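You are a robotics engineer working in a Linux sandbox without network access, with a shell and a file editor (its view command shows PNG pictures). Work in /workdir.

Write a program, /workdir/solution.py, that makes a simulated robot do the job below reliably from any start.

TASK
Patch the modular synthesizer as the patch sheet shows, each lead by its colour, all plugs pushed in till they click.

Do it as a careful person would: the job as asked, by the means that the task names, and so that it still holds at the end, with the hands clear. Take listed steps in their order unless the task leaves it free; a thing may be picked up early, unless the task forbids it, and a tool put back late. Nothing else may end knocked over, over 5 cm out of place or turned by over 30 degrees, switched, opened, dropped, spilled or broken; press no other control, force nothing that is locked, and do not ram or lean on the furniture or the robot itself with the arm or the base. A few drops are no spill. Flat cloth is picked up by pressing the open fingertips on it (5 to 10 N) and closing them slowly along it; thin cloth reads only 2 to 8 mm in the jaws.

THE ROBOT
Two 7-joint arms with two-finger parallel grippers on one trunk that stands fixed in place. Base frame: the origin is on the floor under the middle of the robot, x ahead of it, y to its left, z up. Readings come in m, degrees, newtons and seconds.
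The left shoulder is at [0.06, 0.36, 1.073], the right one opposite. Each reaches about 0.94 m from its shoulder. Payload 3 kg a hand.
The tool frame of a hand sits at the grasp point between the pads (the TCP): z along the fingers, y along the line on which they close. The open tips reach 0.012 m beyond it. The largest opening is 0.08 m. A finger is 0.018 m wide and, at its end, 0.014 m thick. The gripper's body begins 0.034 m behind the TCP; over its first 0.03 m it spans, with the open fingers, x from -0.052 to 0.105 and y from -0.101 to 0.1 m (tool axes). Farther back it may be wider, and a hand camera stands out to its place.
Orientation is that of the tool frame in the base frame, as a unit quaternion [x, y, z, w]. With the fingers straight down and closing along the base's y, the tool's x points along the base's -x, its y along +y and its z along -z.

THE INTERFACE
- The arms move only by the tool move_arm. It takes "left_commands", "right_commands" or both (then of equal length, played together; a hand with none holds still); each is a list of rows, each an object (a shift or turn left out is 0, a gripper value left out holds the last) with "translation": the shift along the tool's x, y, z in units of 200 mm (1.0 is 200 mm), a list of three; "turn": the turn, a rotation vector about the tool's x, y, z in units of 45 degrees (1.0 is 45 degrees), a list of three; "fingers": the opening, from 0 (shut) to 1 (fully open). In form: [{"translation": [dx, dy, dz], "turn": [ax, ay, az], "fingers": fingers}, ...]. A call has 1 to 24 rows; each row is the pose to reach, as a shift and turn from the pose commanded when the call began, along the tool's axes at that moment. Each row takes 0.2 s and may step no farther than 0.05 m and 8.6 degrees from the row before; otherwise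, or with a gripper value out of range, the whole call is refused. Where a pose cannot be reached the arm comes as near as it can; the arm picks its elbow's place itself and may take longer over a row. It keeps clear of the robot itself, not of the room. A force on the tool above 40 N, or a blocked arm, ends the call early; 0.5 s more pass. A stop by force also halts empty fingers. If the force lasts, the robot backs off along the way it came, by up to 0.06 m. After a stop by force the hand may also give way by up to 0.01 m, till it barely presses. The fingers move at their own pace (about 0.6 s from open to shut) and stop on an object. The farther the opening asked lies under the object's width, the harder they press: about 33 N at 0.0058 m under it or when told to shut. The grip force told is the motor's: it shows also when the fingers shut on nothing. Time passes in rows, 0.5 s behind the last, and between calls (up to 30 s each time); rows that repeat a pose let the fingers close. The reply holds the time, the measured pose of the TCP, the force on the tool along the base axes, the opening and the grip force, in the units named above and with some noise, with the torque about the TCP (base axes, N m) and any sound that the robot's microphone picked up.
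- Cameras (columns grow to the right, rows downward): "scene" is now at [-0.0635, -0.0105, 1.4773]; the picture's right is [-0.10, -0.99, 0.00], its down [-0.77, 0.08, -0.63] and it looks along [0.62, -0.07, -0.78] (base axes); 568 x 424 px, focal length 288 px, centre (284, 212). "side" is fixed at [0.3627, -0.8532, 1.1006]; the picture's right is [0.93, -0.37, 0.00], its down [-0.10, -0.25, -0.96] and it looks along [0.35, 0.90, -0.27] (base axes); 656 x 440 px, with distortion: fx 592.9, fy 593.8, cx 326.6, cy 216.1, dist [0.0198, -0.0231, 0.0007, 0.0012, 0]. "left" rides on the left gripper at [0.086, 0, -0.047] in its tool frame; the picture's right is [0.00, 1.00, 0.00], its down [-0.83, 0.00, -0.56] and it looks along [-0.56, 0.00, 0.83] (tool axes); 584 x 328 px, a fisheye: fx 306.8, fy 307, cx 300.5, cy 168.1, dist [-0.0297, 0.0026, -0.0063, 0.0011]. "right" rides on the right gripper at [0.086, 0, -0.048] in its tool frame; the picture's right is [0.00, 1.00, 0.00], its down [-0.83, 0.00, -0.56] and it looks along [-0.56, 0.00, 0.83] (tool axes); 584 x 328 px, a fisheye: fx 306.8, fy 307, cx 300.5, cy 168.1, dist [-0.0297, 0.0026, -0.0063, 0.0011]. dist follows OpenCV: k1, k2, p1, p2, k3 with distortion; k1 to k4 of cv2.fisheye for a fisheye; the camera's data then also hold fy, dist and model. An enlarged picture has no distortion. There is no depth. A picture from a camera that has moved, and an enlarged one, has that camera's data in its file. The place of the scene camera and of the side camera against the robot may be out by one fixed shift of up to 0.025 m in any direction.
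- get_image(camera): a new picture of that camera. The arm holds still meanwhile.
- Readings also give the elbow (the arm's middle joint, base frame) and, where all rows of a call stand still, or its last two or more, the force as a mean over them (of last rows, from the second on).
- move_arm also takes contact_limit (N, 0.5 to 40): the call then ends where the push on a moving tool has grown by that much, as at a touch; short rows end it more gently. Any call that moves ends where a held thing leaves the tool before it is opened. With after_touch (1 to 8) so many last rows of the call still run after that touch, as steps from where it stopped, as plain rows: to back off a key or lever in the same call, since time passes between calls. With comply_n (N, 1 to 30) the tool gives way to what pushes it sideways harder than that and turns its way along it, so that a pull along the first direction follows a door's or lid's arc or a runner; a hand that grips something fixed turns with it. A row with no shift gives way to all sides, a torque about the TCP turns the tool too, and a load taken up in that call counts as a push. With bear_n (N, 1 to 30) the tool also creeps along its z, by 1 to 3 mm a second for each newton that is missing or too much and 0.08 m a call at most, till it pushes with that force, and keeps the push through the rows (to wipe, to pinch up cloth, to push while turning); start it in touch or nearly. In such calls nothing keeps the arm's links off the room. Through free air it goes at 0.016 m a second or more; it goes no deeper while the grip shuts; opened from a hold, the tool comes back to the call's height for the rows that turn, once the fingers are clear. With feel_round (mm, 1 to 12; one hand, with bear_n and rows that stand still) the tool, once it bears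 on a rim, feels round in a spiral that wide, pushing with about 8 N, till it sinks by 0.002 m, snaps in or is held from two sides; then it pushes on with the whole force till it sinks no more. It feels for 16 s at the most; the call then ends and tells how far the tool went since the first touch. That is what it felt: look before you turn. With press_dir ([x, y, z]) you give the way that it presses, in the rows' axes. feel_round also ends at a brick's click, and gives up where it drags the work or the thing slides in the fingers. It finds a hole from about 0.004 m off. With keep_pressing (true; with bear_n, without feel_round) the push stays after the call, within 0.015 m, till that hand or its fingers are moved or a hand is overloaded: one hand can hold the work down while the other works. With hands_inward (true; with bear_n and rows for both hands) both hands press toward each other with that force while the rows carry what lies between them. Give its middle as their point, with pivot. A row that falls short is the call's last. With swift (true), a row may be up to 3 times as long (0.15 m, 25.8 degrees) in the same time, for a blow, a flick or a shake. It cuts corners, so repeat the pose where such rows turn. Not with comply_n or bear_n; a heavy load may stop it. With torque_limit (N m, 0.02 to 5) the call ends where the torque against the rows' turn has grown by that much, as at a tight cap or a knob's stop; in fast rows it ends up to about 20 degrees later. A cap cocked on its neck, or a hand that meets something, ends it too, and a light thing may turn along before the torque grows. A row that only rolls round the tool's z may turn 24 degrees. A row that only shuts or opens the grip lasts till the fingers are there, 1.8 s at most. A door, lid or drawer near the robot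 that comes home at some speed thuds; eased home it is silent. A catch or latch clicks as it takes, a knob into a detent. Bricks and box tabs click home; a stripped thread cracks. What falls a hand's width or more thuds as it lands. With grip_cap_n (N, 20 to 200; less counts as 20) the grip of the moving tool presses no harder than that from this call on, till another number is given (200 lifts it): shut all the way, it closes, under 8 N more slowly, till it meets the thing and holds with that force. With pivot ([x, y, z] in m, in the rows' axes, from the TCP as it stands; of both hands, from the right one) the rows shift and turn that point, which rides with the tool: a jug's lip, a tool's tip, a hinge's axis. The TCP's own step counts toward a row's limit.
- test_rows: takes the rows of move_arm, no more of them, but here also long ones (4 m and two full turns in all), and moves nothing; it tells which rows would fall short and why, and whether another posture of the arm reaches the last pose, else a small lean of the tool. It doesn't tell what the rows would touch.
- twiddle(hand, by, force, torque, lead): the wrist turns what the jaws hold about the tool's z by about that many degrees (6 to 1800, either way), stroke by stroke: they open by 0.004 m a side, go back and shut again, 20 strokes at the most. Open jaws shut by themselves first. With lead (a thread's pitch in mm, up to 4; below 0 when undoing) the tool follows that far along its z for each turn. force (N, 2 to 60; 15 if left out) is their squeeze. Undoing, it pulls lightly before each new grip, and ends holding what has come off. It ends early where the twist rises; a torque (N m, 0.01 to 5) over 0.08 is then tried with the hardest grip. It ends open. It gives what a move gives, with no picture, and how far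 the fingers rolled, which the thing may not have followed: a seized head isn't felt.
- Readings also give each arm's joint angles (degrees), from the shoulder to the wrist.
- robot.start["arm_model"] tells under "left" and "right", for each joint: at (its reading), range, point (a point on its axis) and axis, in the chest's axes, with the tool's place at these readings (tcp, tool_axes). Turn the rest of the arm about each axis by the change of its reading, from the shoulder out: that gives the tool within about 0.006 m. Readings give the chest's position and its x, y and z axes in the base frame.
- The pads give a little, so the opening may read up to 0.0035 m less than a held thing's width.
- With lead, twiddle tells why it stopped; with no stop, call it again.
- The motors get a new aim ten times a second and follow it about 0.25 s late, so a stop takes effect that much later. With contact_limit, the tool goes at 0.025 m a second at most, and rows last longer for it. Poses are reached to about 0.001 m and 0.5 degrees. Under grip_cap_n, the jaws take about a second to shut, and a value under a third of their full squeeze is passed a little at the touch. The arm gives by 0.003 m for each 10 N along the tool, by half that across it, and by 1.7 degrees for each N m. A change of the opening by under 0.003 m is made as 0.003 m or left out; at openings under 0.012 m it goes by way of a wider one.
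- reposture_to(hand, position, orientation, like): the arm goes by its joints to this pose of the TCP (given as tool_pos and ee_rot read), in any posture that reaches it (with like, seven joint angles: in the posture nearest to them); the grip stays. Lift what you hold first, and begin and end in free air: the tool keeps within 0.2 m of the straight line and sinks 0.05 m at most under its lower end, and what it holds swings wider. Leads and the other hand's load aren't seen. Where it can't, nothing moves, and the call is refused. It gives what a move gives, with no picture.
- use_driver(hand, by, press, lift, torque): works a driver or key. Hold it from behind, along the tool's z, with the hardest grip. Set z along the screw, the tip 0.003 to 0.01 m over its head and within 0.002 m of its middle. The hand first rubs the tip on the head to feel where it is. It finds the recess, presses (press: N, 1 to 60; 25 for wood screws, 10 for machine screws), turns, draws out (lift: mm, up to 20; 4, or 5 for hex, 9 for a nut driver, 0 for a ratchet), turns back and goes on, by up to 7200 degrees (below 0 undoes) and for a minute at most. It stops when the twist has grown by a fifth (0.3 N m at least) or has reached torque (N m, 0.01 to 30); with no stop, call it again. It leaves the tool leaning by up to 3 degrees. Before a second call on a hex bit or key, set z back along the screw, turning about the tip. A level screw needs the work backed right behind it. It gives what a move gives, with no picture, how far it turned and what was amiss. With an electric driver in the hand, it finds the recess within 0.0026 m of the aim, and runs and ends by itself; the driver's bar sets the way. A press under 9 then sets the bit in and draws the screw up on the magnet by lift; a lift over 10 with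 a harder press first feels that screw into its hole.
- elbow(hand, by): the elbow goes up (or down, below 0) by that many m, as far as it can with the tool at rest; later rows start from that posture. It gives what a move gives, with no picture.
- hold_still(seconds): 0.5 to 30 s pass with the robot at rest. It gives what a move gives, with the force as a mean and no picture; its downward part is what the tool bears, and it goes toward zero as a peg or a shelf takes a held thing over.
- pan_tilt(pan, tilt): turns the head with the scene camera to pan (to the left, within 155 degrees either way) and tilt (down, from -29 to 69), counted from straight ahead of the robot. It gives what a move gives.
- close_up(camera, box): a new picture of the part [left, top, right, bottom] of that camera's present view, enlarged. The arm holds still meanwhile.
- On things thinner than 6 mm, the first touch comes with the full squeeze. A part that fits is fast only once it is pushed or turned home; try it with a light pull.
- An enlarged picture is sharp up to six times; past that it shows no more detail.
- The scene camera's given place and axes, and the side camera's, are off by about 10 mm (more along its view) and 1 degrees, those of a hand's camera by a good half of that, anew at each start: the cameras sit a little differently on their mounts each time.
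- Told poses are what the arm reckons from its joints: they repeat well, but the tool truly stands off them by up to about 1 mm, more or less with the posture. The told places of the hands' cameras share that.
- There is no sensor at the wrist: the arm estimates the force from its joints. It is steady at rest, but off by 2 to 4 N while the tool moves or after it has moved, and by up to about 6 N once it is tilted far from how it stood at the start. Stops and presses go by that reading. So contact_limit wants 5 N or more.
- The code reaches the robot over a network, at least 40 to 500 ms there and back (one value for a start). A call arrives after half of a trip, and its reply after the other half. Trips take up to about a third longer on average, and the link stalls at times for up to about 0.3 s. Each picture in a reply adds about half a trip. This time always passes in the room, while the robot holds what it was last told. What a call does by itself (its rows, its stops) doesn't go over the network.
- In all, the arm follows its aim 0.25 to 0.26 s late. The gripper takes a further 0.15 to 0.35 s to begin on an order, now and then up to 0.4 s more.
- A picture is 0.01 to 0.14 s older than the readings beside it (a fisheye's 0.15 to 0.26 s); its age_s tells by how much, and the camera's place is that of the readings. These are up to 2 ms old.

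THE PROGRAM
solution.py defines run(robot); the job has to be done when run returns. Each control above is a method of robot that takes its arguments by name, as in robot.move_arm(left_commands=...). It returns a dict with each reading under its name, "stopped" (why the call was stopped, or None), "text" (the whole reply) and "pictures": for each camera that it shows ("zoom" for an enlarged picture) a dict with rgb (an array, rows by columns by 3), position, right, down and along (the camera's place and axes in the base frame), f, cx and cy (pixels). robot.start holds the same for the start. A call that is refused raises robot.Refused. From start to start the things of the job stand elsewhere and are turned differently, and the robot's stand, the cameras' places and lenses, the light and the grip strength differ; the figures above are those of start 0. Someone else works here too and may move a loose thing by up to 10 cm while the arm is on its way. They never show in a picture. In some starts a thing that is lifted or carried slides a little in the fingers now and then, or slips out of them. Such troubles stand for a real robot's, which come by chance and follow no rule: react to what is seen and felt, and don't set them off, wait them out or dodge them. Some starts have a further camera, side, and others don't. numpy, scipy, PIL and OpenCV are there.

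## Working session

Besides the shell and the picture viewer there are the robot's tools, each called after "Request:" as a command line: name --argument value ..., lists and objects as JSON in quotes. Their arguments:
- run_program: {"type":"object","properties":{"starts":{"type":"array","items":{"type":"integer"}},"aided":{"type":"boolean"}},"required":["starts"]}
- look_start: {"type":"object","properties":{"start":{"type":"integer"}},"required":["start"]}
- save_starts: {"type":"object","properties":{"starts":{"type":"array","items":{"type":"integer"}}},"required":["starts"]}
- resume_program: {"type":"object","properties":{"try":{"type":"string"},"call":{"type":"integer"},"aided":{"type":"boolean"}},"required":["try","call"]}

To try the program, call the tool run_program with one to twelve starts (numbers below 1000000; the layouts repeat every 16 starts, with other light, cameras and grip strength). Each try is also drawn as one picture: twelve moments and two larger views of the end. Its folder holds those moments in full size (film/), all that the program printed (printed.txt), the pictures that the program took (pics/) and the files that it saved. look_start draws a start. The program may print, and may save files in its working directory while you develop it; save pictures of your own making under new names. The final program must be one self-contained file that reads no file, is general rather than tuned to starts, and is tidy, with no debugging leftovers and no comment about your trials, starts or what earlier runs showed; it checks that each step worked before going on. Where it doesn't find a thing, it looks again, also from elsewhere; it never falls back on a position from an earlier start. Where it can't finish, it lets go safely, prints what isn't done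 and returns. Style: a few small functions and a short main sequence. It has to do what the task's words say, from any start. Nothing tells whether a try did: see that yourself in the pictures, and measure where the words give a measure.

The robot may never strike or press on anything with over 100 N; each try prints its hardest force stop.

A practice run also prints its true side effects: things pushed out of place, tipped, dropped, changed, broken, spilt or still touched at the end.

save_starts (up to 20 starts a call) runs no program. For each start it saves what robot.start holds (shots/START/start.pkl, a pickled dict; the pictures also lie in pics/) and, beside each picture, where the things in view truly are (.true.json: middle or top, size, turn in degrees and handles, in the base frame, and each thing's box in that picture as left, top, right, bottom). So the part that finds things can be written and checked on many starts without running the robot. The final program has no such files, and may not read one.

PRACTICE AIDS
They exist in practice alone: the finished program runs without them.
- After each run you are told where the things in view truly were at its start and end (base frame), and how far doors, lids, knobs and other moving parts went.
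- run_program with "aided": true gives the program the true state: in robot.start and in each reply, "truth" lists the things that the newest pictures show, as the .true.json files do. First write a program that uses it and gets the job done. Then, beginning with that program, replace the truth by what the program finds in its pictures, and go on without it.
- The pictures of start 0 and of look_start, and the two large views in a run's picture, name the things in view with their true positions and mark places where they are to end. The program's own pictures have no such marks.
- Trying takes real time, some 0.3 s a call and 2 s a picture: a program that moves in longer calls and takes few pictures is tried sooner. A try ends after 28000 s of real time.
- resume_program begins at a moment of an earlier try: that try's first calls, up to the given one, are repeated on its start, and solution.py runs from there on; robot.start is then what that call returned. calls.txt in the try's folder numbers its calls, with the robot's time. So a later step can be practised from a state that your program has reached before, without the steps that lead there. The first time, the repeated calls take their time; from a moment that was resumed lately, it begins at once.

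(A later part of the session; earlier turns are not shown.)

View /workdir/v/m.png

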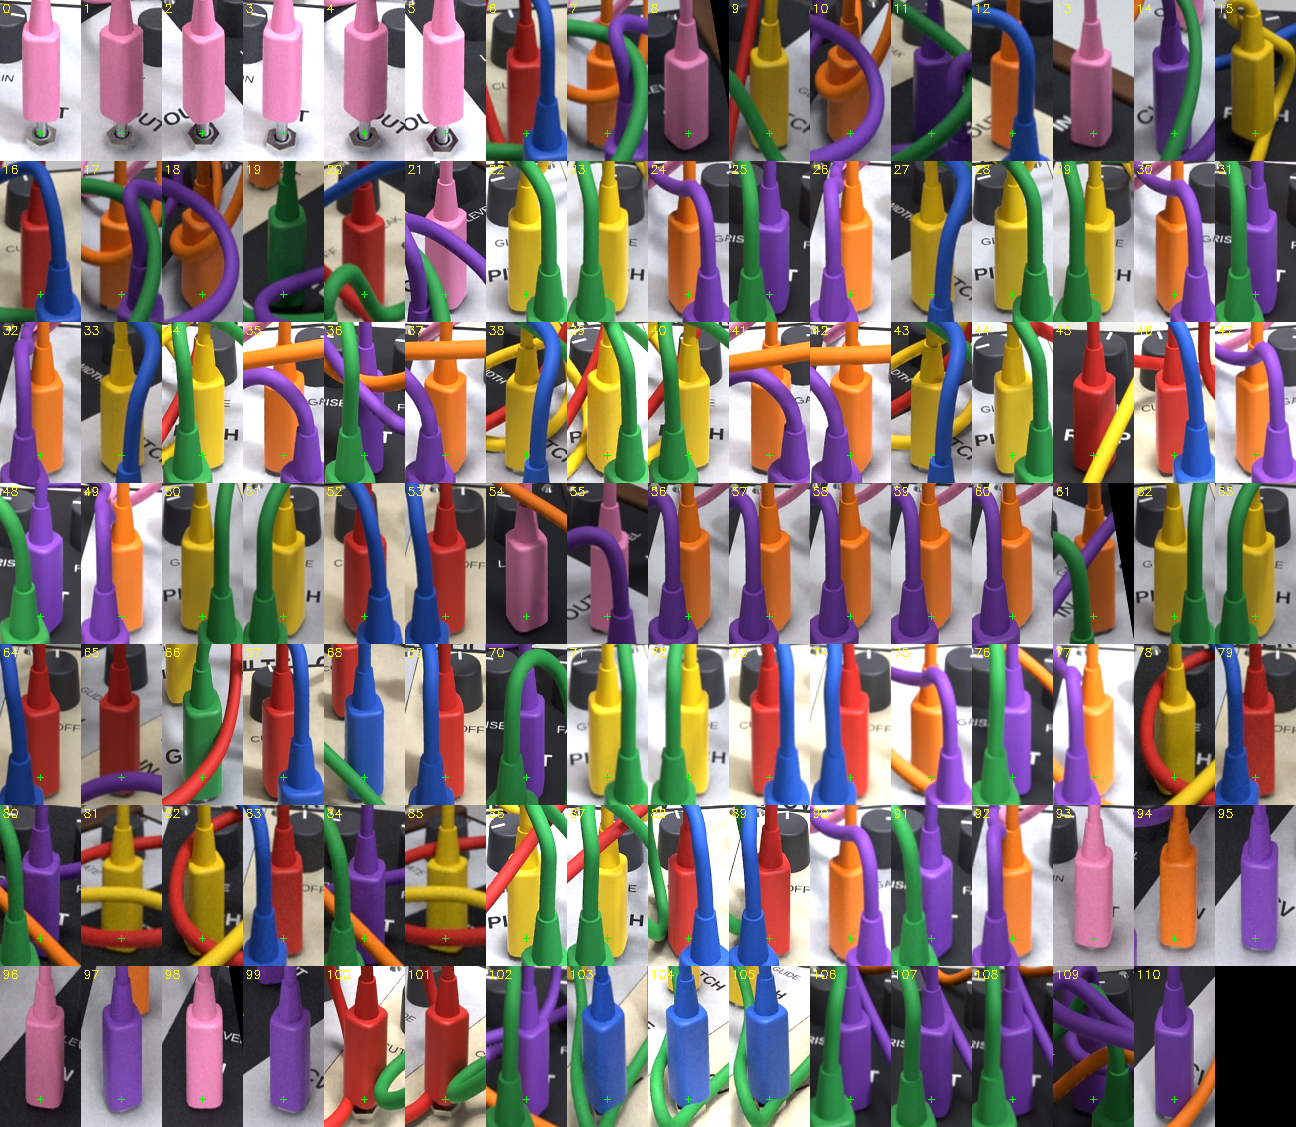

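```bash
cd /workdir && ls && wc -l p/*.py solution.py && cmp final.py solution.py && echo same
```

```text
R.pkl
R0.pkl
R1.pkl
__pycache__
ba0.py
blk.sh
cal.pkl
cal1.py
cal2.py
cal3.py
cal_old.pkl
dev.py
dm.py
dv.py
e.py
e1.py
e10.py
e11.py
e2.py
e3.py
e4.py
e5.py
e6.py
e7.py
e8.py
e9.py
ed.py
f_new.py
f_old.py
fin.py
final.py
final_043.py
fp.py
ft.py
fv.py
gp.py
hq.py
hs.py
hs2.pkl
hs2.py
hs3.py
hs4.pkl
hs4.py
hs5.py
hs6.py
hv.py
jq.py
kin.py
last.py
lg.sh
lib0.py
lib1.py
lo.py
mk.sh
mont.py
o1.txt
o2.txt
one.py
p
p_015
p_019
p_020
p_028
p_030
p_036
p_039
p_042
p_043
p_047
p_twirl
pics
pt.py
r.py
rs.py
rs2.py
runs
rv.py
sd.py
shots
side0.py
sol_keep.py
solution.py
sp.py
sp2.py
sp3.py
start0
sv.py
sv2.py
sv3.py
t1.py
t10.py
t11.py
t12.py
t13.py
t134.py
t14.py
t15.py
t16.py
t2.py
t200.py
t201.py
t3.py
t4.py
t5.py
t6.py
t7.py
t8.py
t9.py
tr.sh
v
x.py
   164 p/a_base.py
   117 p/a_vis.py
   114 p/a_wplug.py
   164 p/b_arm.py
   818 p/c_job.py
    68 p/dbg.py
  1340 solution.py
  2785 total
same
```

```bash
cd /workdir && cat p/c_job.py
```

```text
# ---------------------------------------------------------------- the bench

def box_points(low, high, spacing=0.012):
    axes = [np.linspace(a, b, int(np.ceil((b - a) / spacing)) + 1) for a, b in zip(low, high)]
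    return np.stack(np.meshgrid(*axes), -1).reshape(-1, 3)


def blacked_out(view, image, boxes):
    """The image without the parts where the boxes (pose, low corner, high corner) show."""
    image = image.copy()
    for pose, low, high in boxes:
        pixels = view.project(pose(box_points(low, high, 0.05)))
        cv2.fillConvexPoly(image, cv2.convexHull(np.int32(np.clip(pixels, -3000, 3000))), 0)
    return image


# Points that fill the hand, in the tool frame: fingers, palm, wrist, a box on its back, camera.
FINGERS = box_points([-0.009, -0.025, -0.035], [0.009, 0.025, 0.012])
HAND = np.vstack([box_points([-0.016, -0.1, -0.05], [0.016, 0.1, -0.036]),
                  box_points([-0.028, -0.103, -0.1], [0.028, 0.103, -0.055]),
                  box_points([-0.05, -0.05, -0.25], [0.05, 0.05, -0.11], 0.03),
                  box_points([-0.052, -0.016, -0.064], [-0.034, 0.016, -0.034]),
                  box_points([0.076, -0.014, -0.074], [0.108, 0.014, -0.04])])


class Bench:
    """What is known of the synthesizer, the sheet and the plugs that are in."""

    def __init__(self, robot):
        readings = dict(robot.start)
        self.hands = [Arm(robot, name, readings) for name in ('left', 'right')]
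        self.panel = self.sheet = self.patch = None
        self.plugged = {}  # for each jack with a plug, how far that stands above its seat
        self.litter = np.zeros((0, 3))

    @property
    def level(self):
        return self.panel.origin[2] + CASE[0, 2]

    @property
    def free_jacks(self):
        return [name for name in JACKS if name not in self.plugged]

    @property
    def ahead(self):
        """The place along the panel that lies straight ahead of the robot."""
        return self.panel.local([0.62, 0, 0])[0]

    def ends(self, colour):
        """A lead's jacks in the order of plugging: one that is in, else the outer one, first."""
        return sorted(self.patch[colour], key=lambda name: (name not in self.plugged, -abs(JACKS[name][0] - 0.17)))

    def open_ends(self, colour):
        return [name for name in self.patch[colour] if self.plugged.get(name, np.inf) >= SEATED]

    def other(self, hand):
        return self.hands[hand is self.hands[0]]

    def nearer(self, x):
        """The hand on whose side a place along the panel lies."""
        return self.hands[int(x > self.ahead)]

    def facing(self, yaw=0, tilt=0):
        """Tool angles, with the yaw counted from square to the panel."""
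        return np.array([self.panel.heading + 90 + yaw, tilt, 0])

    def standing_plugs(self):
        """Boxes round the plugs that are in."""
        return [(self.panel, JACKS[name] - [0.007, 0.007, 0], JACKS[name] + [0.007, 0.007, 0.045])
                for name in self.plugged]

    def obstacles(self):
        """Boxes round the case, the knobs, the sheet and the plugs that are in."""
        return [(self.panel, *CASE), (self.panel, [-0.01, 0.03, 0], [0.39, 0.05, 0.016]),
                (self.sheet, [-0.005, 0, -0.03], [*(SHEET_SIZE + 0.005), 0.005]), *self.standing_plugs()]

    def clearance(self, points):
        """The least distance of the points from the obstacles (below 0 inside one)."""
        gaps = []
        for pose, low, high in self.obstacles():
            local = pose.local(points)
            beyond = np.maximum(low - local, local - high)
            gaps.append((np.linalg.norm(np.maximum(beyond, 0), axis=1) + np.minimum(beyond.max(1), 0)).min())
        return min(gaps)

    def loose_plugs(self, view, colour):
        """Scores and rough poses of the plugs of a colour that lie on the bench, best first."""
        return spot_plugs(view, blacked_out(view, tint(view.rgb, colour), self.obstacles()),
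                          self.panel.nudged([0, 0, CASE[0, 2] + PLUG_RADIUS]), [-0.5, -0.3], [0.88, 0.22])

    def clutter(self, view, colours=COLOURS, plug=None):
        """Points on top of the leads that lie on the bench, but for one plug."""
        boxes = self.obstacles()
        if plug:
            half = PLUG_RADIUS + 0.014 * np.linalg.norm(view.pose.origin - plug.origin)
            boxes.append((plug, [-0.04, -half, -0.006], [0.004, half, 0.006]))
        tints = blacked_out(view, tint(view.rgb, *colours), boxes)
        plane, low, step = self.panel.nudged([0, 0, CASE[0, 2] + 0.004]), np.array([-0.5, -0.3]), 0.0015
        mask = np.uint8(view.flatten(plane, low, [0.88, 0.22], step, tints) > 0.5)
        thick = cv2.morphologyEx(mask, cv2.MORPH_OPEN, np.ones((5, 5)))
        return plane(np.c_[low + step * np.c_[columns, rows], 0.007 * thick[rows, columns]])

    def free_spot(self, places):
        """Of some places along the panel, the earliest with little lying in front of it."""
        points = self.panel.local(self.litter)
        weights = np.where(points[:, 2] > CASE[0, 2] + 0.008, 4, 1)
        costs = [weights @ np.exp(-np.sum(((points[:, :2] - [x, -0.155]) / [0.032, 0.04]) ** 2, 1))
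                 + 250 * max(0, abs(x - self.ahead) - 0.2) + 2 * rank for rank, x in enumerate(places)]
        return places[np.argmin(costs)]


def locate_panel(bench):
    """Looks from more and more places until the synthesizer shows; gives its rough pose."""
    for ahead, aside in ((0.55, 0.2), (0.48, 0.3), (0.6, 0.16)):
        found = []
        for hand in sorted(bench.hands, key=lambda hand: hand.position[1] * hand.side):  # the inner one first
            hand.move([ahead, aside * hand.side, 1.06], [0, 10, 0], opening=0, pause=1)
            hand.gains = hand.gains * white_balance(hand.look())
            found.append(find_panel(hand.look()))
        score, panel = max(found, key=lambda item: item[0])
        if score > 0.6:
            return panel
    raise Trouble('the synthesizer was not found')


def calibration_pictures(bench, farther):
    """Enlarged pictures of the jacks from several sides, and one view of the sheet, by each hand."""
    pictures, sheet_views = [], []
    for index, hand in enumerate(bench.hands):
        bench.other(hand).park()
        hand.mount, x = np.zeros(6), np.clip(bench.ahead - 0.11 * hand.side, 0.05, 0.33)
        hand.move(bench.panel([(x + 0.19) / 2, -0.15 - farther, 0.2 + farther]), bench.facing(0, 35), pause=1)
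        sheet_views.append(hand.look())
        middle = bench.panel([x, -0.018, 0])
        for yaw, tilt, distance in ((0, 28, 0.16), (-35, 5, 0.2), (20, 0, 0.17), (70, 25, 0.17)):
            ways = (bench.facing(yaw * side, tilt) for side in (hand.side, -hand.side))
            if any(hand.aim(middle, angles, distance + farther) for angles in ways):
                pictures.append((index, hand.zoom(middle, 125)))
    return pictures, sheet_views


def survey(bench):
    """Finds the synthesizer, calibrates both hand cameras on its jacks and reads the sheet."""
    for farther in (0, 0.02, 0.04):
        bench.panel = locate_panel(bench)
        pictures, sheet_views = calibration_pictures(bench, farther)
        mounts, bench.panel, counts, errors = calibrate(pictures, bench.panel)
        log('calibration', mounts.ravel(), bench.panel.origin, bench.panel.heading, counts, np.percentile(np.abs(errors), [50, 90, 100]))
        if len(counts) < 6 or sorted(counts)[1] < 3 or np.percentile(np.abs(errors), 85) > 0.7 + 10 * farther:
            continue
        for hand, mount in zip(bench.hands, mounts):
            hand.mount = mount
        for view, mount in zip(sheet_views, mounts):
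            bench.sheet, bench.patch = read_sheet(view.mounted(mount), bench.panel)
            if bench.patch:
                return
    raise Trouble('the jacks or the patch sheet did not show well enough')


def apart(panel, other):
    ends = [[0, 0, 0], [0.38, 0, 0]]
    return np.linalg.norm((panel(ends) - other(ends))[:, :2], axis=1).max()


def track_panel(bench):
    """Measures the synthesizer's pose anew, as it may have been moved."""
    rough, pictures = locate_panel(bench), []
    if apart(rough, bench.panel) > 0.012:
        bench.panel = Pose([*rough.origin[:2], bench.panel.origin[2]], rough.axes)
    for index, hand in enumerate(bench.hands):
        bench.other(hand).park()
        middle = bench.panel([0.19 - 0.13 * hand.side, -0.018, 0])
        if hand.aim(middle, bench.facing(0, 10), 0.24):
            pictures.append((index, hand.zoom(middle, 120)))
    _, panel, counts, errors = calibrate(pictures, bench.panel, bench.free_jacks, doubt=0.016, leeway=0.002)
    log('note tracked', round(apart(panel, bench.panel), 4), counts, np.abs(errors).max().round(2))
    if sum(counts) > 2 and np.percentile(np.abs(errors), 90) < 1.5 and apart(panel, bench.panel) > 0.002:
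        bench.panel = panel


# ---------------------------------------------------------------- a plug in the fingers

def in_fingers(shoulder, lean):
    """A plug's pose in the tool frame, its pin leaning from the fingers toward the camera."""
    return Pose([shoulder[0], 0, shoulder[2]], Rotation.from_euler('y', lean - 90, degrees=True).as_matrix())


def lean_of(held):
    return np.degrees(np.arctan2(held.axes[0, 0], held.axes[2, 0]))


# The grip for plugging in: the lean lets the cable out past the palm.
PLUGGING_GRIP = in_fingers([0.0096, 0, 0.0193], 25)


def upright(bench, held, tip, yaw=0):
    """The tool pose that holds the plug upright with its tip at a place (panel frame)."""
    angles = bench.facing(yaw, lean_of(held))
    return bench.panel(tip) - frame(angles) @ held([PIN, 0, 0]), angles


def holds_plug(hand):
    return 0.008 < hand.width < 0.0128 and not hand.reply['stopped']  # a stop halts empty fingers at any width


def check_hold(hand):
    if not holds_plug(hand):
        raise Trouble('the plug is not in the fingers')


def carry(hand, stops, step=0.03, **options):
    if not hand.follow(stops, step=step, pause=2, **options):
        raise Trouble('the plug did not get there')
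    check_hold(hand)


def clear_of_fingers(points, eye):
    """Which points (tool frame) the fingers do not hide from an eye."""
    rays = points + np.linspace(0, 0.3, 12)[:, None, None] * (eye - points)
    return ~np.any((np.abs(rays[..., 0]) < 0.01) & (np.abs(rays[..., 1]) < 0.021) & (rays[..., 2] < 0.013), 0)


def fit_held(views, colour, held, width, pin_shows=True):
    """One view only follows a slide along the plug; two give the whole pose."""
    across = unit(np.cross(held.axes[:, 0], [0, 1, 0]))
    leeway = 1 if len(views) == 1 else 6

    def expected(plug):
        shift = plug.origin - held.origin
        thickness = np.ptp(plug(PLUG_PARTS[0][:24])[:, 1])
        return np.r_[shift / 0.004, shift @ across / 0.0005 / leeway,
                     plug([-0.014, 0, 0])[1] / 0.001, plug.axes[1, 0] / 0.03,
                     (lean_of(plug) - lean_of(held)) / 1.5 / leeway, (thickness - 0.0007 - width) / 0.0003]

    def shows(points, eye):
        return clear_of_fingers(points, eye) & (pin_shows | (np.linalg.norm(held.local(points)[:, 1:], axis=1) > 0.003))

    rolls = (0, -0.45, 0.45) if len(views) > 1 else (0,)
    fits = [fit_plug(views, colour, held.nudged([0, 0, 0], [roll, 0, 0]), expected, shows) for roll in rolls]
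    return max(fits, key=lambda fit: fit[1])


def measure_held(hand, colour, held, helper=None, pin_shows=True):
    """The held plug's pose in the tool frame, as this hand's camera and the helper's show it."""
    tool, views = hand.tool, []
    for looker, half in ((hand, 50), (helper, 40))[:2 if helper else 1]:
        view = looker.zoom(tool(held([0.002, 0, 0])), half)
        views.append(View(view.rgb, Pose(tool.local(view.pose.origin), tool.axes.T @ view.pose.axes), view.data))
    if not helper:  # the camera's told place in the tool frame varies with the posture
        held = Pose(held.origin + np.clip(views[0].pose.origin - hand.lens, -0.0015, 0.0015), held.axes)
    hand.lens = views[0].pose.origin
    plug, quality = fit_held(views, colour, held, min(hand.width, hand.thickness), pin_shows)
    dump('held', views, colour, held, min(hand.width, hand.thickness), plug)
    show('held', views, plug, quality, plug.origin * 1000, lean_of(plug), plug([PIN, 0, 0]) * 1000, hand.width, plug.out * 1000)
    return plug


# ---------------------------------------------------------------- picking up

def strain(hand, position, angles):
    """A cost that grows as the arm nears its full stretch."""
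    stretch = hand.stretch(position, angles)
    return 60 * max(0, stretch - 0.6) + 40 * (stretch > 0.695)


def jack_strain(bench, hand, name):
    return strain(hand, *upright(bench, PLUGGING_GRIP, JACKS[name] + [0, 0.03, 0]))


def overlap(clutter, position, axes):
    """How far the open fingers have to stay back from a pose, not to land on a lead."""
    under = Pose(position, axes).local(clutter)
    under = under[(np.abs(under[:, 0]) < 0.0105) & (np.abs(under[:, 1]) < 0.026)]
    return max(0, 0.0125 - np.sort(np.r_[under[:, 2], [1] * 4])[3])


def headroom(bench, position, axes):
    """The hand's least distance from the bench and from what stands on it."""
    body, fingers = Pose(position, axes)(HAND), Pose(position + 0.008 * UP, axes)(FINGERS)
    return min(bench.clearance(body), body[:, 2].min() - bench.level, bench.clearance(fingers) + 0.003)


def grasps(bench, hand, plug, clutter):
    """Costs and ways (position, angles, place to land) in which the hand can take a lying plug.

    The fingers may land ahead of the pin and slide back, to push a plug that lies close by aside.
    """
    pitch, forward = np.degrees(np.arcsin(plug.axes[2, 0])), unit(plug.axes[:, 0] * [1, 1, 0])
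    yaw = (plug.heading * hand.side - 180 + 215) % 360 - 215
    clutter = clutter[np.linalg.norm(clutter - plug.origin, axis=1) < 0.06]
    tilt_costs, found = {-15: 0, -28: 1, -2: 1.5, -40: 3, 10: 4}, []
    places = ((0.0125, 0), (0.017, 0), (0.008, 0), (0.017, 0.045), (0.017, 0.06))
    for tilt, roll, skew, (along, slide) in product(tilt_costs, (0, -9, 9, -17, 17), (0, -12, 12, -24, 24), places):
        angles = np.array([(yaw + skew) * hand.side, tilt - np.clip(pitch, -15, 15), roll])
        axes, middle = frame(angles), plug([-along, 0, 0])
        position = middle - axes @ [0, 0, 0.0065]
        position[2] = max(bench.level + 0.001, middle[2] - PLUG_RADIUS) - (FINGERS * [1, 0.85, 1] @ axes.T)[:, 2].min()
        if max(hand.stretch(position + ahead * forward, angles) for ahead in {0, slide}) > 0.705:
            continue
        lift = max(overlap(clutter, position + ahead * forward, axes) for ahead in {slide, max(0, slide - PIN)})
        position = position - lift * axes[:, 2]
        room = min(headroom(bench, position + ahead * forward, axes) for ahead in {0, slide})
        shallow = max(0, (middle - position) @ axes[:, 2] - 0.009)
        askew = tilt_costs[tilt] + (roll / 7) ** 2 + (skew / 10) ** 2 + abs(along - 0.0125) * 400
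< truncated lines 308-523 >
    log('far', far_side)
    aside = np.clip(0.3 * (bench.ahead - anchor[0]) * hand.side - 0.015, 0.03, 0.07) * hand.side
    carry(hand, [(hand.position + 0.1 * UP, None)])
    held = regrip(bench, hand, colour, held, bench.panel([anchor[0] + aside, -0.15, 0.12]))
    stops = [upright(bench, held, anchor + [-0.015 * way, y, 0.13], 35 * way) for y in (-0.06, 0.025)]
    if not far_side or hand.stretch(*stops[1]) > 0.7:
        log('note unreachable') if far_side else None
        stops = [upright(bench, held, jack + [0, -0.05, 0.12])]
    stops += [upright(bench, held, jack + tip) for tip in ([0, 0.05, 0.12], [0, 0.045, 0.05], [0, 0, 0.04])]
    carry(hand, stops, 0.02)
    return held, 0


# ---------------------------------------------------------------- plugging in

# Where to feel for the hole, in mm to the side of and behind its expected place.
POKES = [(0, 0), (0, -1.5), (0, 1.5), (0, -3), (1.3, -0.7), (-1.3, -0.7), (1.3, 0.9), (-1.3, 0.9), (0, 3)]


def sight_jack(bench, hand, name):
    """The jack's place (panel frame) as this hand's camera sees it and its neighbours from close by."""
    view = hand.zoom(bench.panel(JACKS[name]), 110)
    return JACKS[name] + panel_shift(view, bench.panel, 0.004, bench.free_jacks)


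def sweep(bench, hand, held, jack, yaw, way):
    """Draws the pin across the jack to push a cable off it."""
    def stop(distance, height):
        for share in (1, 0.8, 0.6, 0.4):
            position, angles = upright(bench, held, jack + [*np.multiply(way, distance * share), height], yaw)
            if bench.clearance(Pose(position, frame(angles))(FINGERS * [1, 0.8, 1])) > 0:
                break
        return position, angles

    carry(hand, [stop(-0.018, 0.05), stop(-0.018, 0.012)], 0.02)
    carry(hand, [stop(-0.018, 0.001), stop(0.006, 0.001), stop(0.009, -0.0005), stop(0.018, -0.0005),
                 stop(0.012, 0.006), stop(0, 0.006)], 0.004)
    peek(bench, 'swept', True)


def find_hole(bench, hand, colour, held, jack, yaw):
    """Pokes round the jack till the pin sinks; gives the grip and the tool's place for the tip at the hole's mouth."""
    bias = np.median(hand.misses, 0) if hand.misses else np.zeros(3)
    for across, back in POKES:
        held = measure_held(hand, colour, held)
        turned = Pose.level(jack, yaw)
        mouth, angles = upright(bench, held, turned(bias + np.array([across, back, 0]) / 1000), yaw)
        hand.move(mouth + 0.003 * UP, angles, step=0.02, pause=1)
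        for push, least in ((0.005, 0.0012), (0.009, 0.0042)):
            hand.move(mouth - push * UP, step=0.003, pressing=True)
            tip = turned.local(bench.panel.local(hand.tool(held([PIN, 0, 0]))))
            log('poke', across, back, tip * 1000, hand.force)
            if -tip[2] < least:
                break
        else:
            hand.misses.append(tip * [1, 1, 0])
            return held, np.r_[hand.tool.origin[:2], mouth[2]]
        hand.move(mouth + 0.012 * UP, pause=1)
        check_hold(hand)
    return held, None


def push_home(bench, hand, colour, held, jack, mouth):
    """Pushes till the plug has clicked and is right down when let go; between pushes it may align itself."""
    slant = -0.15 * unit((mouth - hand.shoulder) * [1, 1, 0]) - UP  # the arm gives up and outward
    hand.clicked = False
    for beyond, leeway in ((0.012, 0.0003), (0.014, 0.0006), (0.017, 0.0012)):
        hand.follow([(mouth - 0.01 * UP, None), (mouth - 0.01 * UP + beyond * slant, None)], step=0.003, pressing=True)
        log('push', hand.clicked, bench.panel.axes.T @ (hand.tool.origin - mouth) * 1000, hand.force)
        hand.move(hand.tool.origin - 0.0005 * UP, pressing=True, pause=1)
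        if hand.clicked:
            hand.grip(0.018)
        shoulder = hand.tool(measure_held(hand, colour, held, pin_shows=False).origin)
        gap = (bench.panel.local(shoulder) - jack)[2]
        log('gap', round(gap * 1000, 1), hand.force)
        if hand.clicked and gap < leeway:
            return True
        if not hand.clicked and gap > 0.009:
            break
        hand.grip(0.016)
        hand.move(hand.position + np.clip(shoulder - hand.tool(held.origin), 0, 0.008)[2] * UP)
        hand.grip(0)
        check_hold(hand)
        mouth = np.r_[hand.tool.origin[:2], mouth[2]]
    return False


def lead_across(bench, hand, name):
    """The colour of the cable that covers most of a jack, or None."""
    view, plane = hand.zoom(bench.panel(JACKS[name]), 60), bench.panel.nudged(JACKS[name] + 0.003 * UP)
    cables = {colour: blacked_out(view, tint(view.rgb, colour), bench.standing_plugs()) for colour in COLOURS}
    shares = {colour: view.flatten(plane, [-0.009] * 2, [0.009] * 2, 0.0005, image).mean()
              for colour, image in cables.items()}
    _save('across', view.rgb); log('note across', _count[0], {k: round(float(v), 2) for k, v in shares.items() if v > 0.01})
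    return max(shares, key=shares.get) if max(shares.values()) > 0.08 else None


def insert(bench, hand, colour, held, name, yaw):
    """Seats the plug that hovers over the jack; where a cable lies in the way, sweeps it off."""
    aside = np.sign(yaw) or hand.side
    for way, turn in ((None, yaw), ((0, 1), 1.5 * yaw), ((aside, 0), -30 * aside), ((0, -1), 30 * aside)):
        if not hand.move(*upright(bench, held, JACKS[name] + [0, 0, 0.04], turn), step=0.02, pause=2):
            continue
        jack = sight_jack(bench, hand, name)
        if way:
            log('note sweep', way, turn)
            held = measure_held(hand, colour, held)
            sweep(bench, hand, held, jack, turn, way)
        held, mouth = find_hole(bench, hand, colour, held, jack, turn)
        if mouth is not None and push_home(bench, hand, colour, held, jack, mouth):
            bench.plugged[name] = 0
            return hand.withdraw([(hand.position - 0.04 * frame(hand.angles)[:, 2], None),
                                  (hand.position + bench.panel.axes @ [0, -0.04, 0.11], None)])
        carry(hand, [(hand.position + 0.03 * UP, None)], 0.005)
        if mouth is None and way:
            break
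    other = lead_across(bench, hand, name)
    raise Trouble('the plug did not go in') if other in (None, colour) else Crossed(other, name)


# ---------------------------------------------------------------- checking and recovering

def plug_heights(bench, view, wanted):
    """How far the wanted plugs that show stand above their seats; infinite for an empty jack.

    The camera's place may be out by as much as an unclicked plug stands high, so the level is
    taken from the empty jacks in the same picture, or else from the other plugs.
    """
    shift = panel_shift(view, bench.panel, 0.006, bench.free_jacks)
    panel = bench.panel.nudged(shift)
    heights = {name: standing_height(view, panel(JACKS[name]), colour)
               for colour, names in bench.patch.items() for name in names
               if (name in wanted or name in bench.plugged) and view.sees(panel(JACKS[name]), 40)}
    heights = {name: height for name, height in heights.items() if height is not None}
    level = max(0, median_low(heights.values())) if len(heights) > 1 and not shift.any() else 0
    found = {name: height - level for name, height in heights.items() if name in wanted}
    return {**found, **dict.fromkeys(spot_jacks(view, panel, 0.002, wanted), np.inf)}


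def review(bench, colours):
    """Looks at these leads' jacks from several sides and notes which are empty and how high the plugs stand."""
    wanted = sorted((name for colour in colours for name in bench.patch[colour]), key=lambda name: JACKS[name][0])
    heights = {}
    for yaw, name in product((0, 35, -35, 18, -18), wanted):
        if name in heights and not SEATED / 2 < median_low(heights[name]) < np.inf:
            continue
        hand, point = bench.nearer(JACKS[name][0]), bench.panel(JACKS[name] + [0.02, 0, 0.008])
        bench.other(hand).park()
        if hand.position[2] < bench.level + 0.15 or np.linalg.norm(hand.position - point) > 0.25:
            hand.move(point + bench.panel.axes @ [0, -0.1, 0.18], bench.facing(0, 20), opening=0)
        if hand.aim(point, bench.facing(yaw, 20), 0.23):
            for other, height in plug_heights(bench, hand.zoom(point, 80), wanted).items():
                heights.setdefault(other, []).append(height)
    log('inspect', {k: np.round(np.multiply(v, 1000), 1).tolist() for k, v in heights.items()})
    for name, seen in heights.items():
        if name in bench.plugged and max(seen) < np.inf:
            seen.append(bench.plugged[name])  # one odd look does not outweigh a click
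        bench.plugged[name] = median_low(seen)
    bench.plugged = {name: height for name, height in bench.plugged.items() if height < np.inf}
    log('note unseen', set(wanted) - set(heights)) if set(wanted) - set(heights) else None


def unplug(bench, colour, name):
    """Pulls out the plug that stands in a jack; gives the hand and the plug's pose in it."""
    hand = bench.nearer(JACKS[name][0])
    position, angles = upright(bench, PLUGGING_GRIP, JACKS[name] + [0, 0, bench.plugged[name] - PIN])
    bench.other(hand).park()
    hand.move(position + bench.panel.axes @ [0, -0.04, 0.13], angles, opening=0.021)
    if not hand.follow([(position - 0.04 * frame(angles)[:, 2], None), (position, None)], step=0.02, contact_limit=9):
        raise Trouble('the fingers landed on something')
    hand.grip(0)
    check_hold(hand)
    del bench.plugged[name]
    carry(hand, [(hand.position + 0.035 * UP, None)], 0.003)
    return hand, measure_held(hand, colour, PLUGGING_GRIP)


def let_go(bench, near):
    """Lays down what a hand holds in front of the synthesizer and takes both hands away."""
    holders = sorted((hand for hand in bench.hands if 0.001 < hand.width < 0.016), key=lambda hand: hand.width)[-1:]
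    for hand in sorted(bench.hands, key=lambda hand: hand in holders):
        if hand in holders and hand.position[2] > bench.level + 0.03:
            along = bench.free_spot(near + np.array([0, 0.03, -0.03, 0.06, -0.06]))
            spot = bench.panel([along, -0.16, CASE[0, 2] + 0.03])
            hand.follow([(hand.position + 0.04 * UP, None), (spot + 0.15 * UP, bench.facing(0, -15)), (spot, None)],
                        step=0.02, contact_limit=12)
            hand.grip(0.06)
        if np.linalg.norm(hand.position - hand.home) > 0.01:
            hand.grip(max(hand.width, 0.021))
            back = hand.position - 0.06 * frame(hand.angles)[:, 2]
            if abs(hand.angles[1]) > 50:
                hand.withdraw([(back, None)])
            else:
                hand.withdraw([(back, None), (np.r_[back[:2], max(back[2], 1.0)], None), (hand.home, [0, 0, 0])])
            hand.park()


def make_way(bench, colour, name):
    """Lays down the inner end of a lead that crosses a jack, to be plugged in again afterwards."""
    outer, inner = bench.ends(colour)
    if not bench.open_ends(colour):
        log('===== make way', colour, inner, 0, 0)
        unplug(bench, colour, inner)
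        let_go(bench, JACKS[outer][0] + 0.03 * np.sign(JACKS[outer][0] - JACKS[name][0]))
        peek(bench, 'way', True)


def plug_in(bench, colour, afresh):
    """Plugs in one more end of a lead; `afresh` pulls out the end that is in, to lay the other anew."""
    for name in bench.open_ends(colour):
        if name in bench.plugged:
            log('===== high', colour, name, bench.plugged[name])
            hand, held = unplug(bench, colour, name)
            return insert(bench, hand, colour, held, name, 0)
    first, second = bench.ends(colour)
    anchored = first in bench.plugged and not afresh
    name = second if anchored else first
    log('=====', colour, name, int(afresh), bench.hands[0].robot.hold_still(seconds=0.5)['time']); keep(bench)
    if first in bench.plugged and afresh:
        hand, held = unplug(bench, colour, first)
    else:
        near = JACKS[first][0] if anchored else 0.19 + 0.22 * np.sign(JACKS[first][0] - 0.2)
        hand, held = pick_up(bench, colour, name, near)
    if jack_strain(bench, hand, name) > 20:
        carry(hand, [(hand.position + 0.1 * UP, None)])
        raise Trouble('the lead has to go over to the other hand')
    if anchored:
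        held, yaw = bring_second(bench, hand, colour, held, JACKS[name], JACKS[first])
    else:
        held, yaw = bring_first(bench, hand, colour, held, JACKS[name])
    insert(bench, hand, colour, held, name, yaw)


def patch_lead(bench, colour, faults):
    """Plugs in both ends of a lead; after a trouble, lets go, looks at what is in and tries again."""
    last = None
    for _ in range(7):
        try:
            if isinstance(last, Crossed):
                make_way(bench, *last.args)
            plug_in(bench, colour, isinstance(last, OutOfReach))
            last = None
            if not bench.open_ends(colour):
                review(bench, [colour])
        except faults as trouble:
            log('TROUBLE', trouble)
            peek(bench, 'trouble', True)
            last, anchors = trouble, [JACKS[name][0] for name in bench.patch[colour] if name in bench.plugged]
            let_go(bench, np.clip(bench.ahead, anchors[0] - 0.04, anchors[0] + 0.04) if anchors else bench.ahead)
            with suppress(*faults):
                track_panel(bench)
                review(bench, [colour])
        if not bench.open_ends(colour):
            return


def patch_all(bench, faults):
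    """Back row first and from the middle outward, so that no lead covers a jack still needed."""
    def rank(colour):
        first, second = (JACKS[name] for name in bench.patch[colour])
        return turns[colour] // 2, -first[1] - second[1], abs(first[0] + second[0] - CASE[:, 0].sum())

    turns = dict.fromkeys(bench.patch, 0)
    while (waiting := list(filter(bench.open_ends, bench.patch))) and sum(turns.values()) < 2 * len(turns):
        colour = min(waiting, key=rank)
        turns[colour] += 1
        patch_lead(bench, colour, faults)
        if not any(map(bench.open_ends, bench.patch)):
            snapshot(bench)
            log('===== review all 0 0')
            review(bench, bench.patch)


def outcome(bench):
    if not bench.patch:
        return 'Not done: the whole patch'
    missing = [f'{colour} to {name}' for colour in bench.patch for name in bench.open_ends(colour)]
    return 'Not done: ' + ', '.join(missing) if missing else 'All plugs are in.'


def run(robot):
    bench = start(robot)
    faults = (Trouble, robot.Refused, ValueError, cv2.error)  # the last two: a fit to a poor picture
    try:
        if not RESUME: survey(bench)
        patch_all(bench, faults)
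    except faults as trouble:
        print('Stopped:', trouble)
        with suppress(*faults):
            let_go(bench, bench.ahead if bench.panel else 0)
    for hand in bench.hands:
        hand.grip(0.08)
        hand.park()
    snapshot(bench)
    print(outcome(bench))
```

```bash
cd /workdir && sed -n 305,525p p/c_job.py
```

```text
        room = min(headroom(bench, position + ahead * forward, axes) for ahead in {0, slide})
        shallow = max(0, (middle - position) @ axes[:, 2] - 0.009)
        askew = tilt_costs[tilt] + (roll / 7) ** 2 + (skew / 10) ** 2 + abs(along - 0.0125) * 400
        awkward = max(0, yaw + skew - 105) / 6 + max(0, -40 - yaw - skew) / 20 + min(strain(hand, position, angles), 8)
        cramped = max(0, 0.012 - room) * 400 + lift * 500 + shallow * 1000 + 20 * (shallow > 0.004) + slide * 120
        if room > 0.003:
            found.append((askew + awkward + cramped, position, angles, position + slide * forward))
    return sorted(found, key=lambda item: item[0])


def choose_grasp(bench, hands, view, plugs, name):
    """The cheapest way (hand, plug, position, angles, place to land) to take one of the plugs for a jack."""
    options = []
    for rank, plug in enumerate(plugs):
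        clutter = bench.clutter(view, plug=plug)
        options += [(cost + 0.5 * rank + jack_strain(bench, hand, name), hand, plug, *way)
                    for hand in hands for cost, *way in grasps(bench, hand, plug, clutter)[:10]]
    for cost, hand, plug, position, angles, landing in sorted(options, key=lambda item: item[0]):
        bench.other(hand).park()
        if hand.reaches([(position + 0.12 * UP, angles), (landing, angles), (position, angles)]):
            log('grasp', round(cost, 1), hand.name, position, angles.round())
            log('note slide', np.linalg.norm(landing - position).round(3)) if (landing != position).any() else None
            return hand, plug, position, angles, landing
    raise OutOfReach('there is no way to take the plug')


def search(bench, colour, near, spurned):
    """Looks from above, first near a place along the panel; yields views and the loose plugs in them."""
    side = bench.nearer(near).side
    for x, y in ((near, -0.16), (bench.ahead - 0.33 * side, -0.1), (bench.ahead + 0.33 * side, -0.1),
                 (bench.ahead, -0.2), (near, -0.19)):
        hand = bench.nearer(x)
        bench.other(hand).park()
        hand.transit(bench.panel([x, y, 0.22]), bench.facing(0, 3))
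        hand.move(hand.position, opening=0, pause=1)
        view = hand.look()
        score, seen = find_panel(view)
        if score > 0.6 and apart(seen, bench.panel) > 0.018:
            track_panel(bench)
        dump('search', [view], colour, bench.panel, bench.sheet, dict(bench.plugged))
        plugs = [(score, plug) for score, plug in bench.loose_plugs(view, colour)
                 if all(np.linalg.norm(plug.origin - place) > 0.02 for place in spurned)]
        log('search', colour, [(round(float(s), 2), bench.panel.local(p.origin).round(3).tolist(), round(p.heading)) for s, p in plugs[:4]])
        if plugs and plugs[0][0] > 0.72:
            bench.litter = bench.clutter(view, set(COLOURS) - {colour})
            yield view, [plug for score, plug in plugs[:2] if score > max(0.72, plugs[0][0] - 0.15)]


def measure_lying(views, colour, guess):
    """A lying plug's pose and the quality of the fit; its squarish barrel may lie on a corner."""
    def expected(plug):
        return [(plug([-0.012, 0, 0])[2] - guess([-0.012, 0, 0])[2]) / 0.006, plug.axes[2, 0] / 0.15, plug.axes[2, 1]]

    fits = [fit_plug(views, colour, guess.nudged([0, 0, 0], [roll, 0, 0]), expected) for roll in (0, 0.6)]
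    return max(fits, key=lambda fit: fit[1])


def look_closely(bench, hand, colour, plug, position, angles):
    """The plug's pose from two views on the way down to it, and the last view.

    Two cables side by side look much like a barrel, but have no bare pin ahead.
    """
    views, across = [], frame(angles)[:, 1]
    for offset in (0.13 * UP + 0.04 * across * np.sign(across @ (hand.shoulder - position)), 0.07 * UP):
        if not hand.move(position + offset, angles, opening=0.02, pause=2):
            raise OutOfReach('the way to the plug is blocked')
        views.append(hand.zoom(plug([-0.01, 0, 0]), 75))
        if len(views) == 1:
            plug = next((seen for _, seen in bench.loose_plugs(views[0], colour)
                         if np.linalg.norm(seen.origin - plug.origin) < 0.03), plug)
        plug, quality = measure_lying(views, colour, plug)
        show('pick', views[-1:], plug, quality, bench.panel.local(plug.origin), plug.heading, plug.axes[2])
    dump('pick', views, colour, bench.panel, bench.sheet, dict(bench.plugged), plug)
    cable = views[1].flatten(plug, [0.004, -0.007], [PIN, 0.007], 0.001, tint(views[1].rgb, colour)).mean()
    if quality - cable / 2 < 0.35 or plug([-BARREL / 2, 0, 0])[2] < bench.level - 0.006:
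        raise OutOfReach('the plug does not lie where it was seen')
    return plug, views[1]


def land(hand, position, angles):
    """Lowers the open fingers to the bench."""
    hand.follow([(position + 0.07 * UP, angles), (position + 0.014 * UP, angles)], step=0.03, pause=1)
    if not hand.move(position, step=0.004, contact_limit=8):
        hand.move(hand.position + 0.0015 * UP)
    log('short by', hand.tool.origin[2] - position[2])
    if hand.tool.origin[2] - position[2] > 0.0065:
        raise Trouble('the fingers landed on something')


def slide_to(hand, position):
    """Slides the open fingers back along a lying plug; where they catch, they go on a little higher."""
    for _ in range(3):
        if hand.move([*position[:2], hand.position[2]], step=0.004, pause=1, contact_limit=10):
            return
        hand.move(hand.position + 0.002 * UP)


def take(hand, plug, position, angles, landing):
    """Takes a plug by its barrel, pin toward the camera; gives its pose in the tool frame.

    A plug that the fingers slid to has been pushed along, so it is only lifted, to be laid out anew.
    """
    land(hand, landing, angles)
    sliding = not np.allclose(landing, position)
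    if sliding:
        slide_to(hand, position)
    hand.grip(0)
    if sliding or not holds_plug(hand):
        hand.move(hand.position + (0.1 if sliding else 0.012) * UP, step=0.02)
        raise Trouble('the plug has to be taken anew')
    pin = hand.tool.axes.T @ plug.axes[:, 0]
    return in_fingers(hand.tool.local(plug.origin), np.degrees(np.arctan2(pin[0], pin[2])))


def cable_stretches(points, plug):
    """A few poses on the cable some way from a plug, other ones each time; they are taken as a barrel would be."""
    distances, stretches = np.linalg.norm(points - plug.origin, axis=1), []
    for point in np.random.permutation(points[(distances > 0.045) & (distances < 0.12)])[:4]:
        near = points[np.linalg.norm(points - point, axis=1) < 0.015]
        x, y = np.linalg.svd(near[:, :2] - near[:, :2].mean(0))[2][0]
        stretches += [Pose.level(near.mean(0), np.degrees(np.arctan2(y, x)) + turn).nudged([BARREL / 2, 0, 0])
                      for turn in (0, 180)]
    return stretches


def lay_out(bench, colour, name, view, plug):
    """Lifts a lead that lies in a heap by its cable and trails it down in front of the synthesizer."""
    stretches = cable_stretches(bench.clutter(view, [colour]), plug)
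    hand, _, position, angles, _ = choose_grasp(bench, bench.hands, view, stretches, name)
    hand.move(position + 0.13 * UP, angles, opening=0.024)
    land(hand, position, angles)
    log('note cable'); peek(bench, 'cable', True)
    if hand.grip(0) > 0.001:
        high, low = (bench.panel([bench.ahead + x * hand.side, -0.17, z]) for x, z in ((0.08, 0.12), (-0.08, -0.03)))
        hand.follow([(hand.position + 0.15 * UP, None), (high, bench.facing(0, -15)), (low, None)],
                    step=0.02, contact_limit=12)


def pick_up(bench, colour, name, near):
    """Finds and takes a loose plug of the colour for a jack; gives the hand and the plug's pose in it."""
    spurned, sightings = [], []
    for view, plugs in search(bench, colour, near, spurned):
        sightings.append((view, plugs[0]))
        hand = None
        try:
            hand, plug, position, angles, _ = choose_grasp(bench, bench.hands, view, plugs, name)
            plug, view = look_closely(bench, hand, colour, plug, position, angles)
            return hand, take(*choose_grasp(bench, [hand], view, [plug], name))
        except OutOfReach as trouble:
            log('note', trouble)
            if hand:
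                spurned.append(plug.origin)
                hand.park()
    if sightings and bench.ends(colour)[0] not in bench.plugged:
        lay_out(bench, colour, name, *sightings[0])
    raise OutOfReach(f'no loose {colour} plug can be taken')


# ---------------------------------------------------------------- regripping

def regrip(bench, hand, colour, held, station):
    """Lets the other hand hold the pin while this one takes the barrel along its fingers."""
    helper, rise = bench.other(hand), 15
    angles = bench.facing(90 * hand.side, lean_of(held) - 90 - rise)
    carry(hand, [(station - frame(angles) @ held.origin, angles)])
    peek(bench, 'station')
    sideways = bench.facing(90 * hand.side, 90)
    inward = frame(sideways)[:, 2]
    vantage = station - 0.12 * inward + bench.panel.axes @ [0, -0.1, 0.035]
    waiting = np.r_[vantage[:2], max(vantage[2], bench.level + 0.25)]
    helper.reposture(waiting, sideways, SIDEWAYS_JOINTS)
    if not helper.move(vantage, opening=0.022, pause=1):
        raise Trouble('the other hand did not get there')
    held = measure_held(hand, colour, held, helper)
    if held.origin[0] < 0.003:
        raise Trouble('the pin does not stick out of the fingers')
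    helper.move(station - 0.06 * inward, pause=1)
    plug = Pose(hand.tool(held.origin), hand.tool.axes @ held.axes)
    helper.move(plug([0.009, 0, 0]) - 0.007 * inward, step=0.02, contact_limit=12)
    if helper.reply['stopped'] or not 0.001 < helper.grip(0) < 0.005:
        raise Trouble('the other hand missed the pin')
    hand.grip(0.022)
    angles = hand.angles + [0, lean_of(PLUGGING_GRIP) - lean_of(held), 0]
    hand.move(plug.origin - frame(angles) @ PLUGGING_GRIP.origin, angles, pivot=np.array([0, 0, 0.006]), pause=1)
    hand.grip(0)
    peek(bench, 'regrip')
    check_hold(hand)
    helper.grip(0.022)
    helper.follow([(station - 0.06 * inward, None), (vantage, None)], pause=2)
    plug = Pose(hand.tool.local(plug.origin), hand.tool.axes.T @ plug.axes)
    held = measure_held(hand, colour, plug, helper)
    helper.park()
    carry(hand, [(hand.position - 0.02 * frame(hand.angles)[:, 2], bench.facing(60 * hand.side, -10))], 0.02)
    return held


def bring_first(bench, hand, colour, held, jack):
    """Brings a lead's first plug over its jack, the other laid in front; gives the grip and the side it lies on."""
    offsets = np.outer([0.06, 0.075, 0.045, 0.09, 0.105], [1, -1]).ravel()
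    spot = bench.free_spot(jack[0] + offsets * np.sign(bench.ahead - jack[0]))
    side = np.sign(spot - jack[0])
    log('spot', spot - jack[0])
    carry(hand, [(hand.position + 0.15 * UP, None),
                 (bench.panel([bench.panel.local(hand.position)[0], -0.17, 0.28]), bench.facing(75 * hand.side, -25))])
    station = bench.panel([np.clip(jack[0], bench.ahead - 0.1, bench.ahead + 0.1), -0.19, 0.28])
    held = regrip(bench, hand, colour, held, station)
    spot += 0.35 * (spot - jack[0])
    tips = [[spot, -0.25, 0.27], [spot, -0.25, 0.19], jack + [0.02 * side, -0.06, 0.1], jack + [0, 0, 0.04]]
    carry(hand, [upright(bench, held, tip, yaw * side) for tip, yaw in zip(tips, (0, 0, -25, -25))], 0.02)
    return held, -25 * side


def bring_second(bench, hand, colour, held, jack, anchor):
    """Brings a lead's second plug over its jack, the slack laid behind.

    A plug that lay on the far side of the first goes round behind that, or its cable would wind round it.
    """
    way = np.sign(jack[0] - anchor[0])
    far_side = (bench.panel.local(hand.position)[0] - anchor[0]) * way < 0
    log('far', far_side)
    aside = np.clip(0.3 * (bench.ahead - anchor[0]) * hand.side - 0.015, 0.03, 0.07) * hand.side
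```

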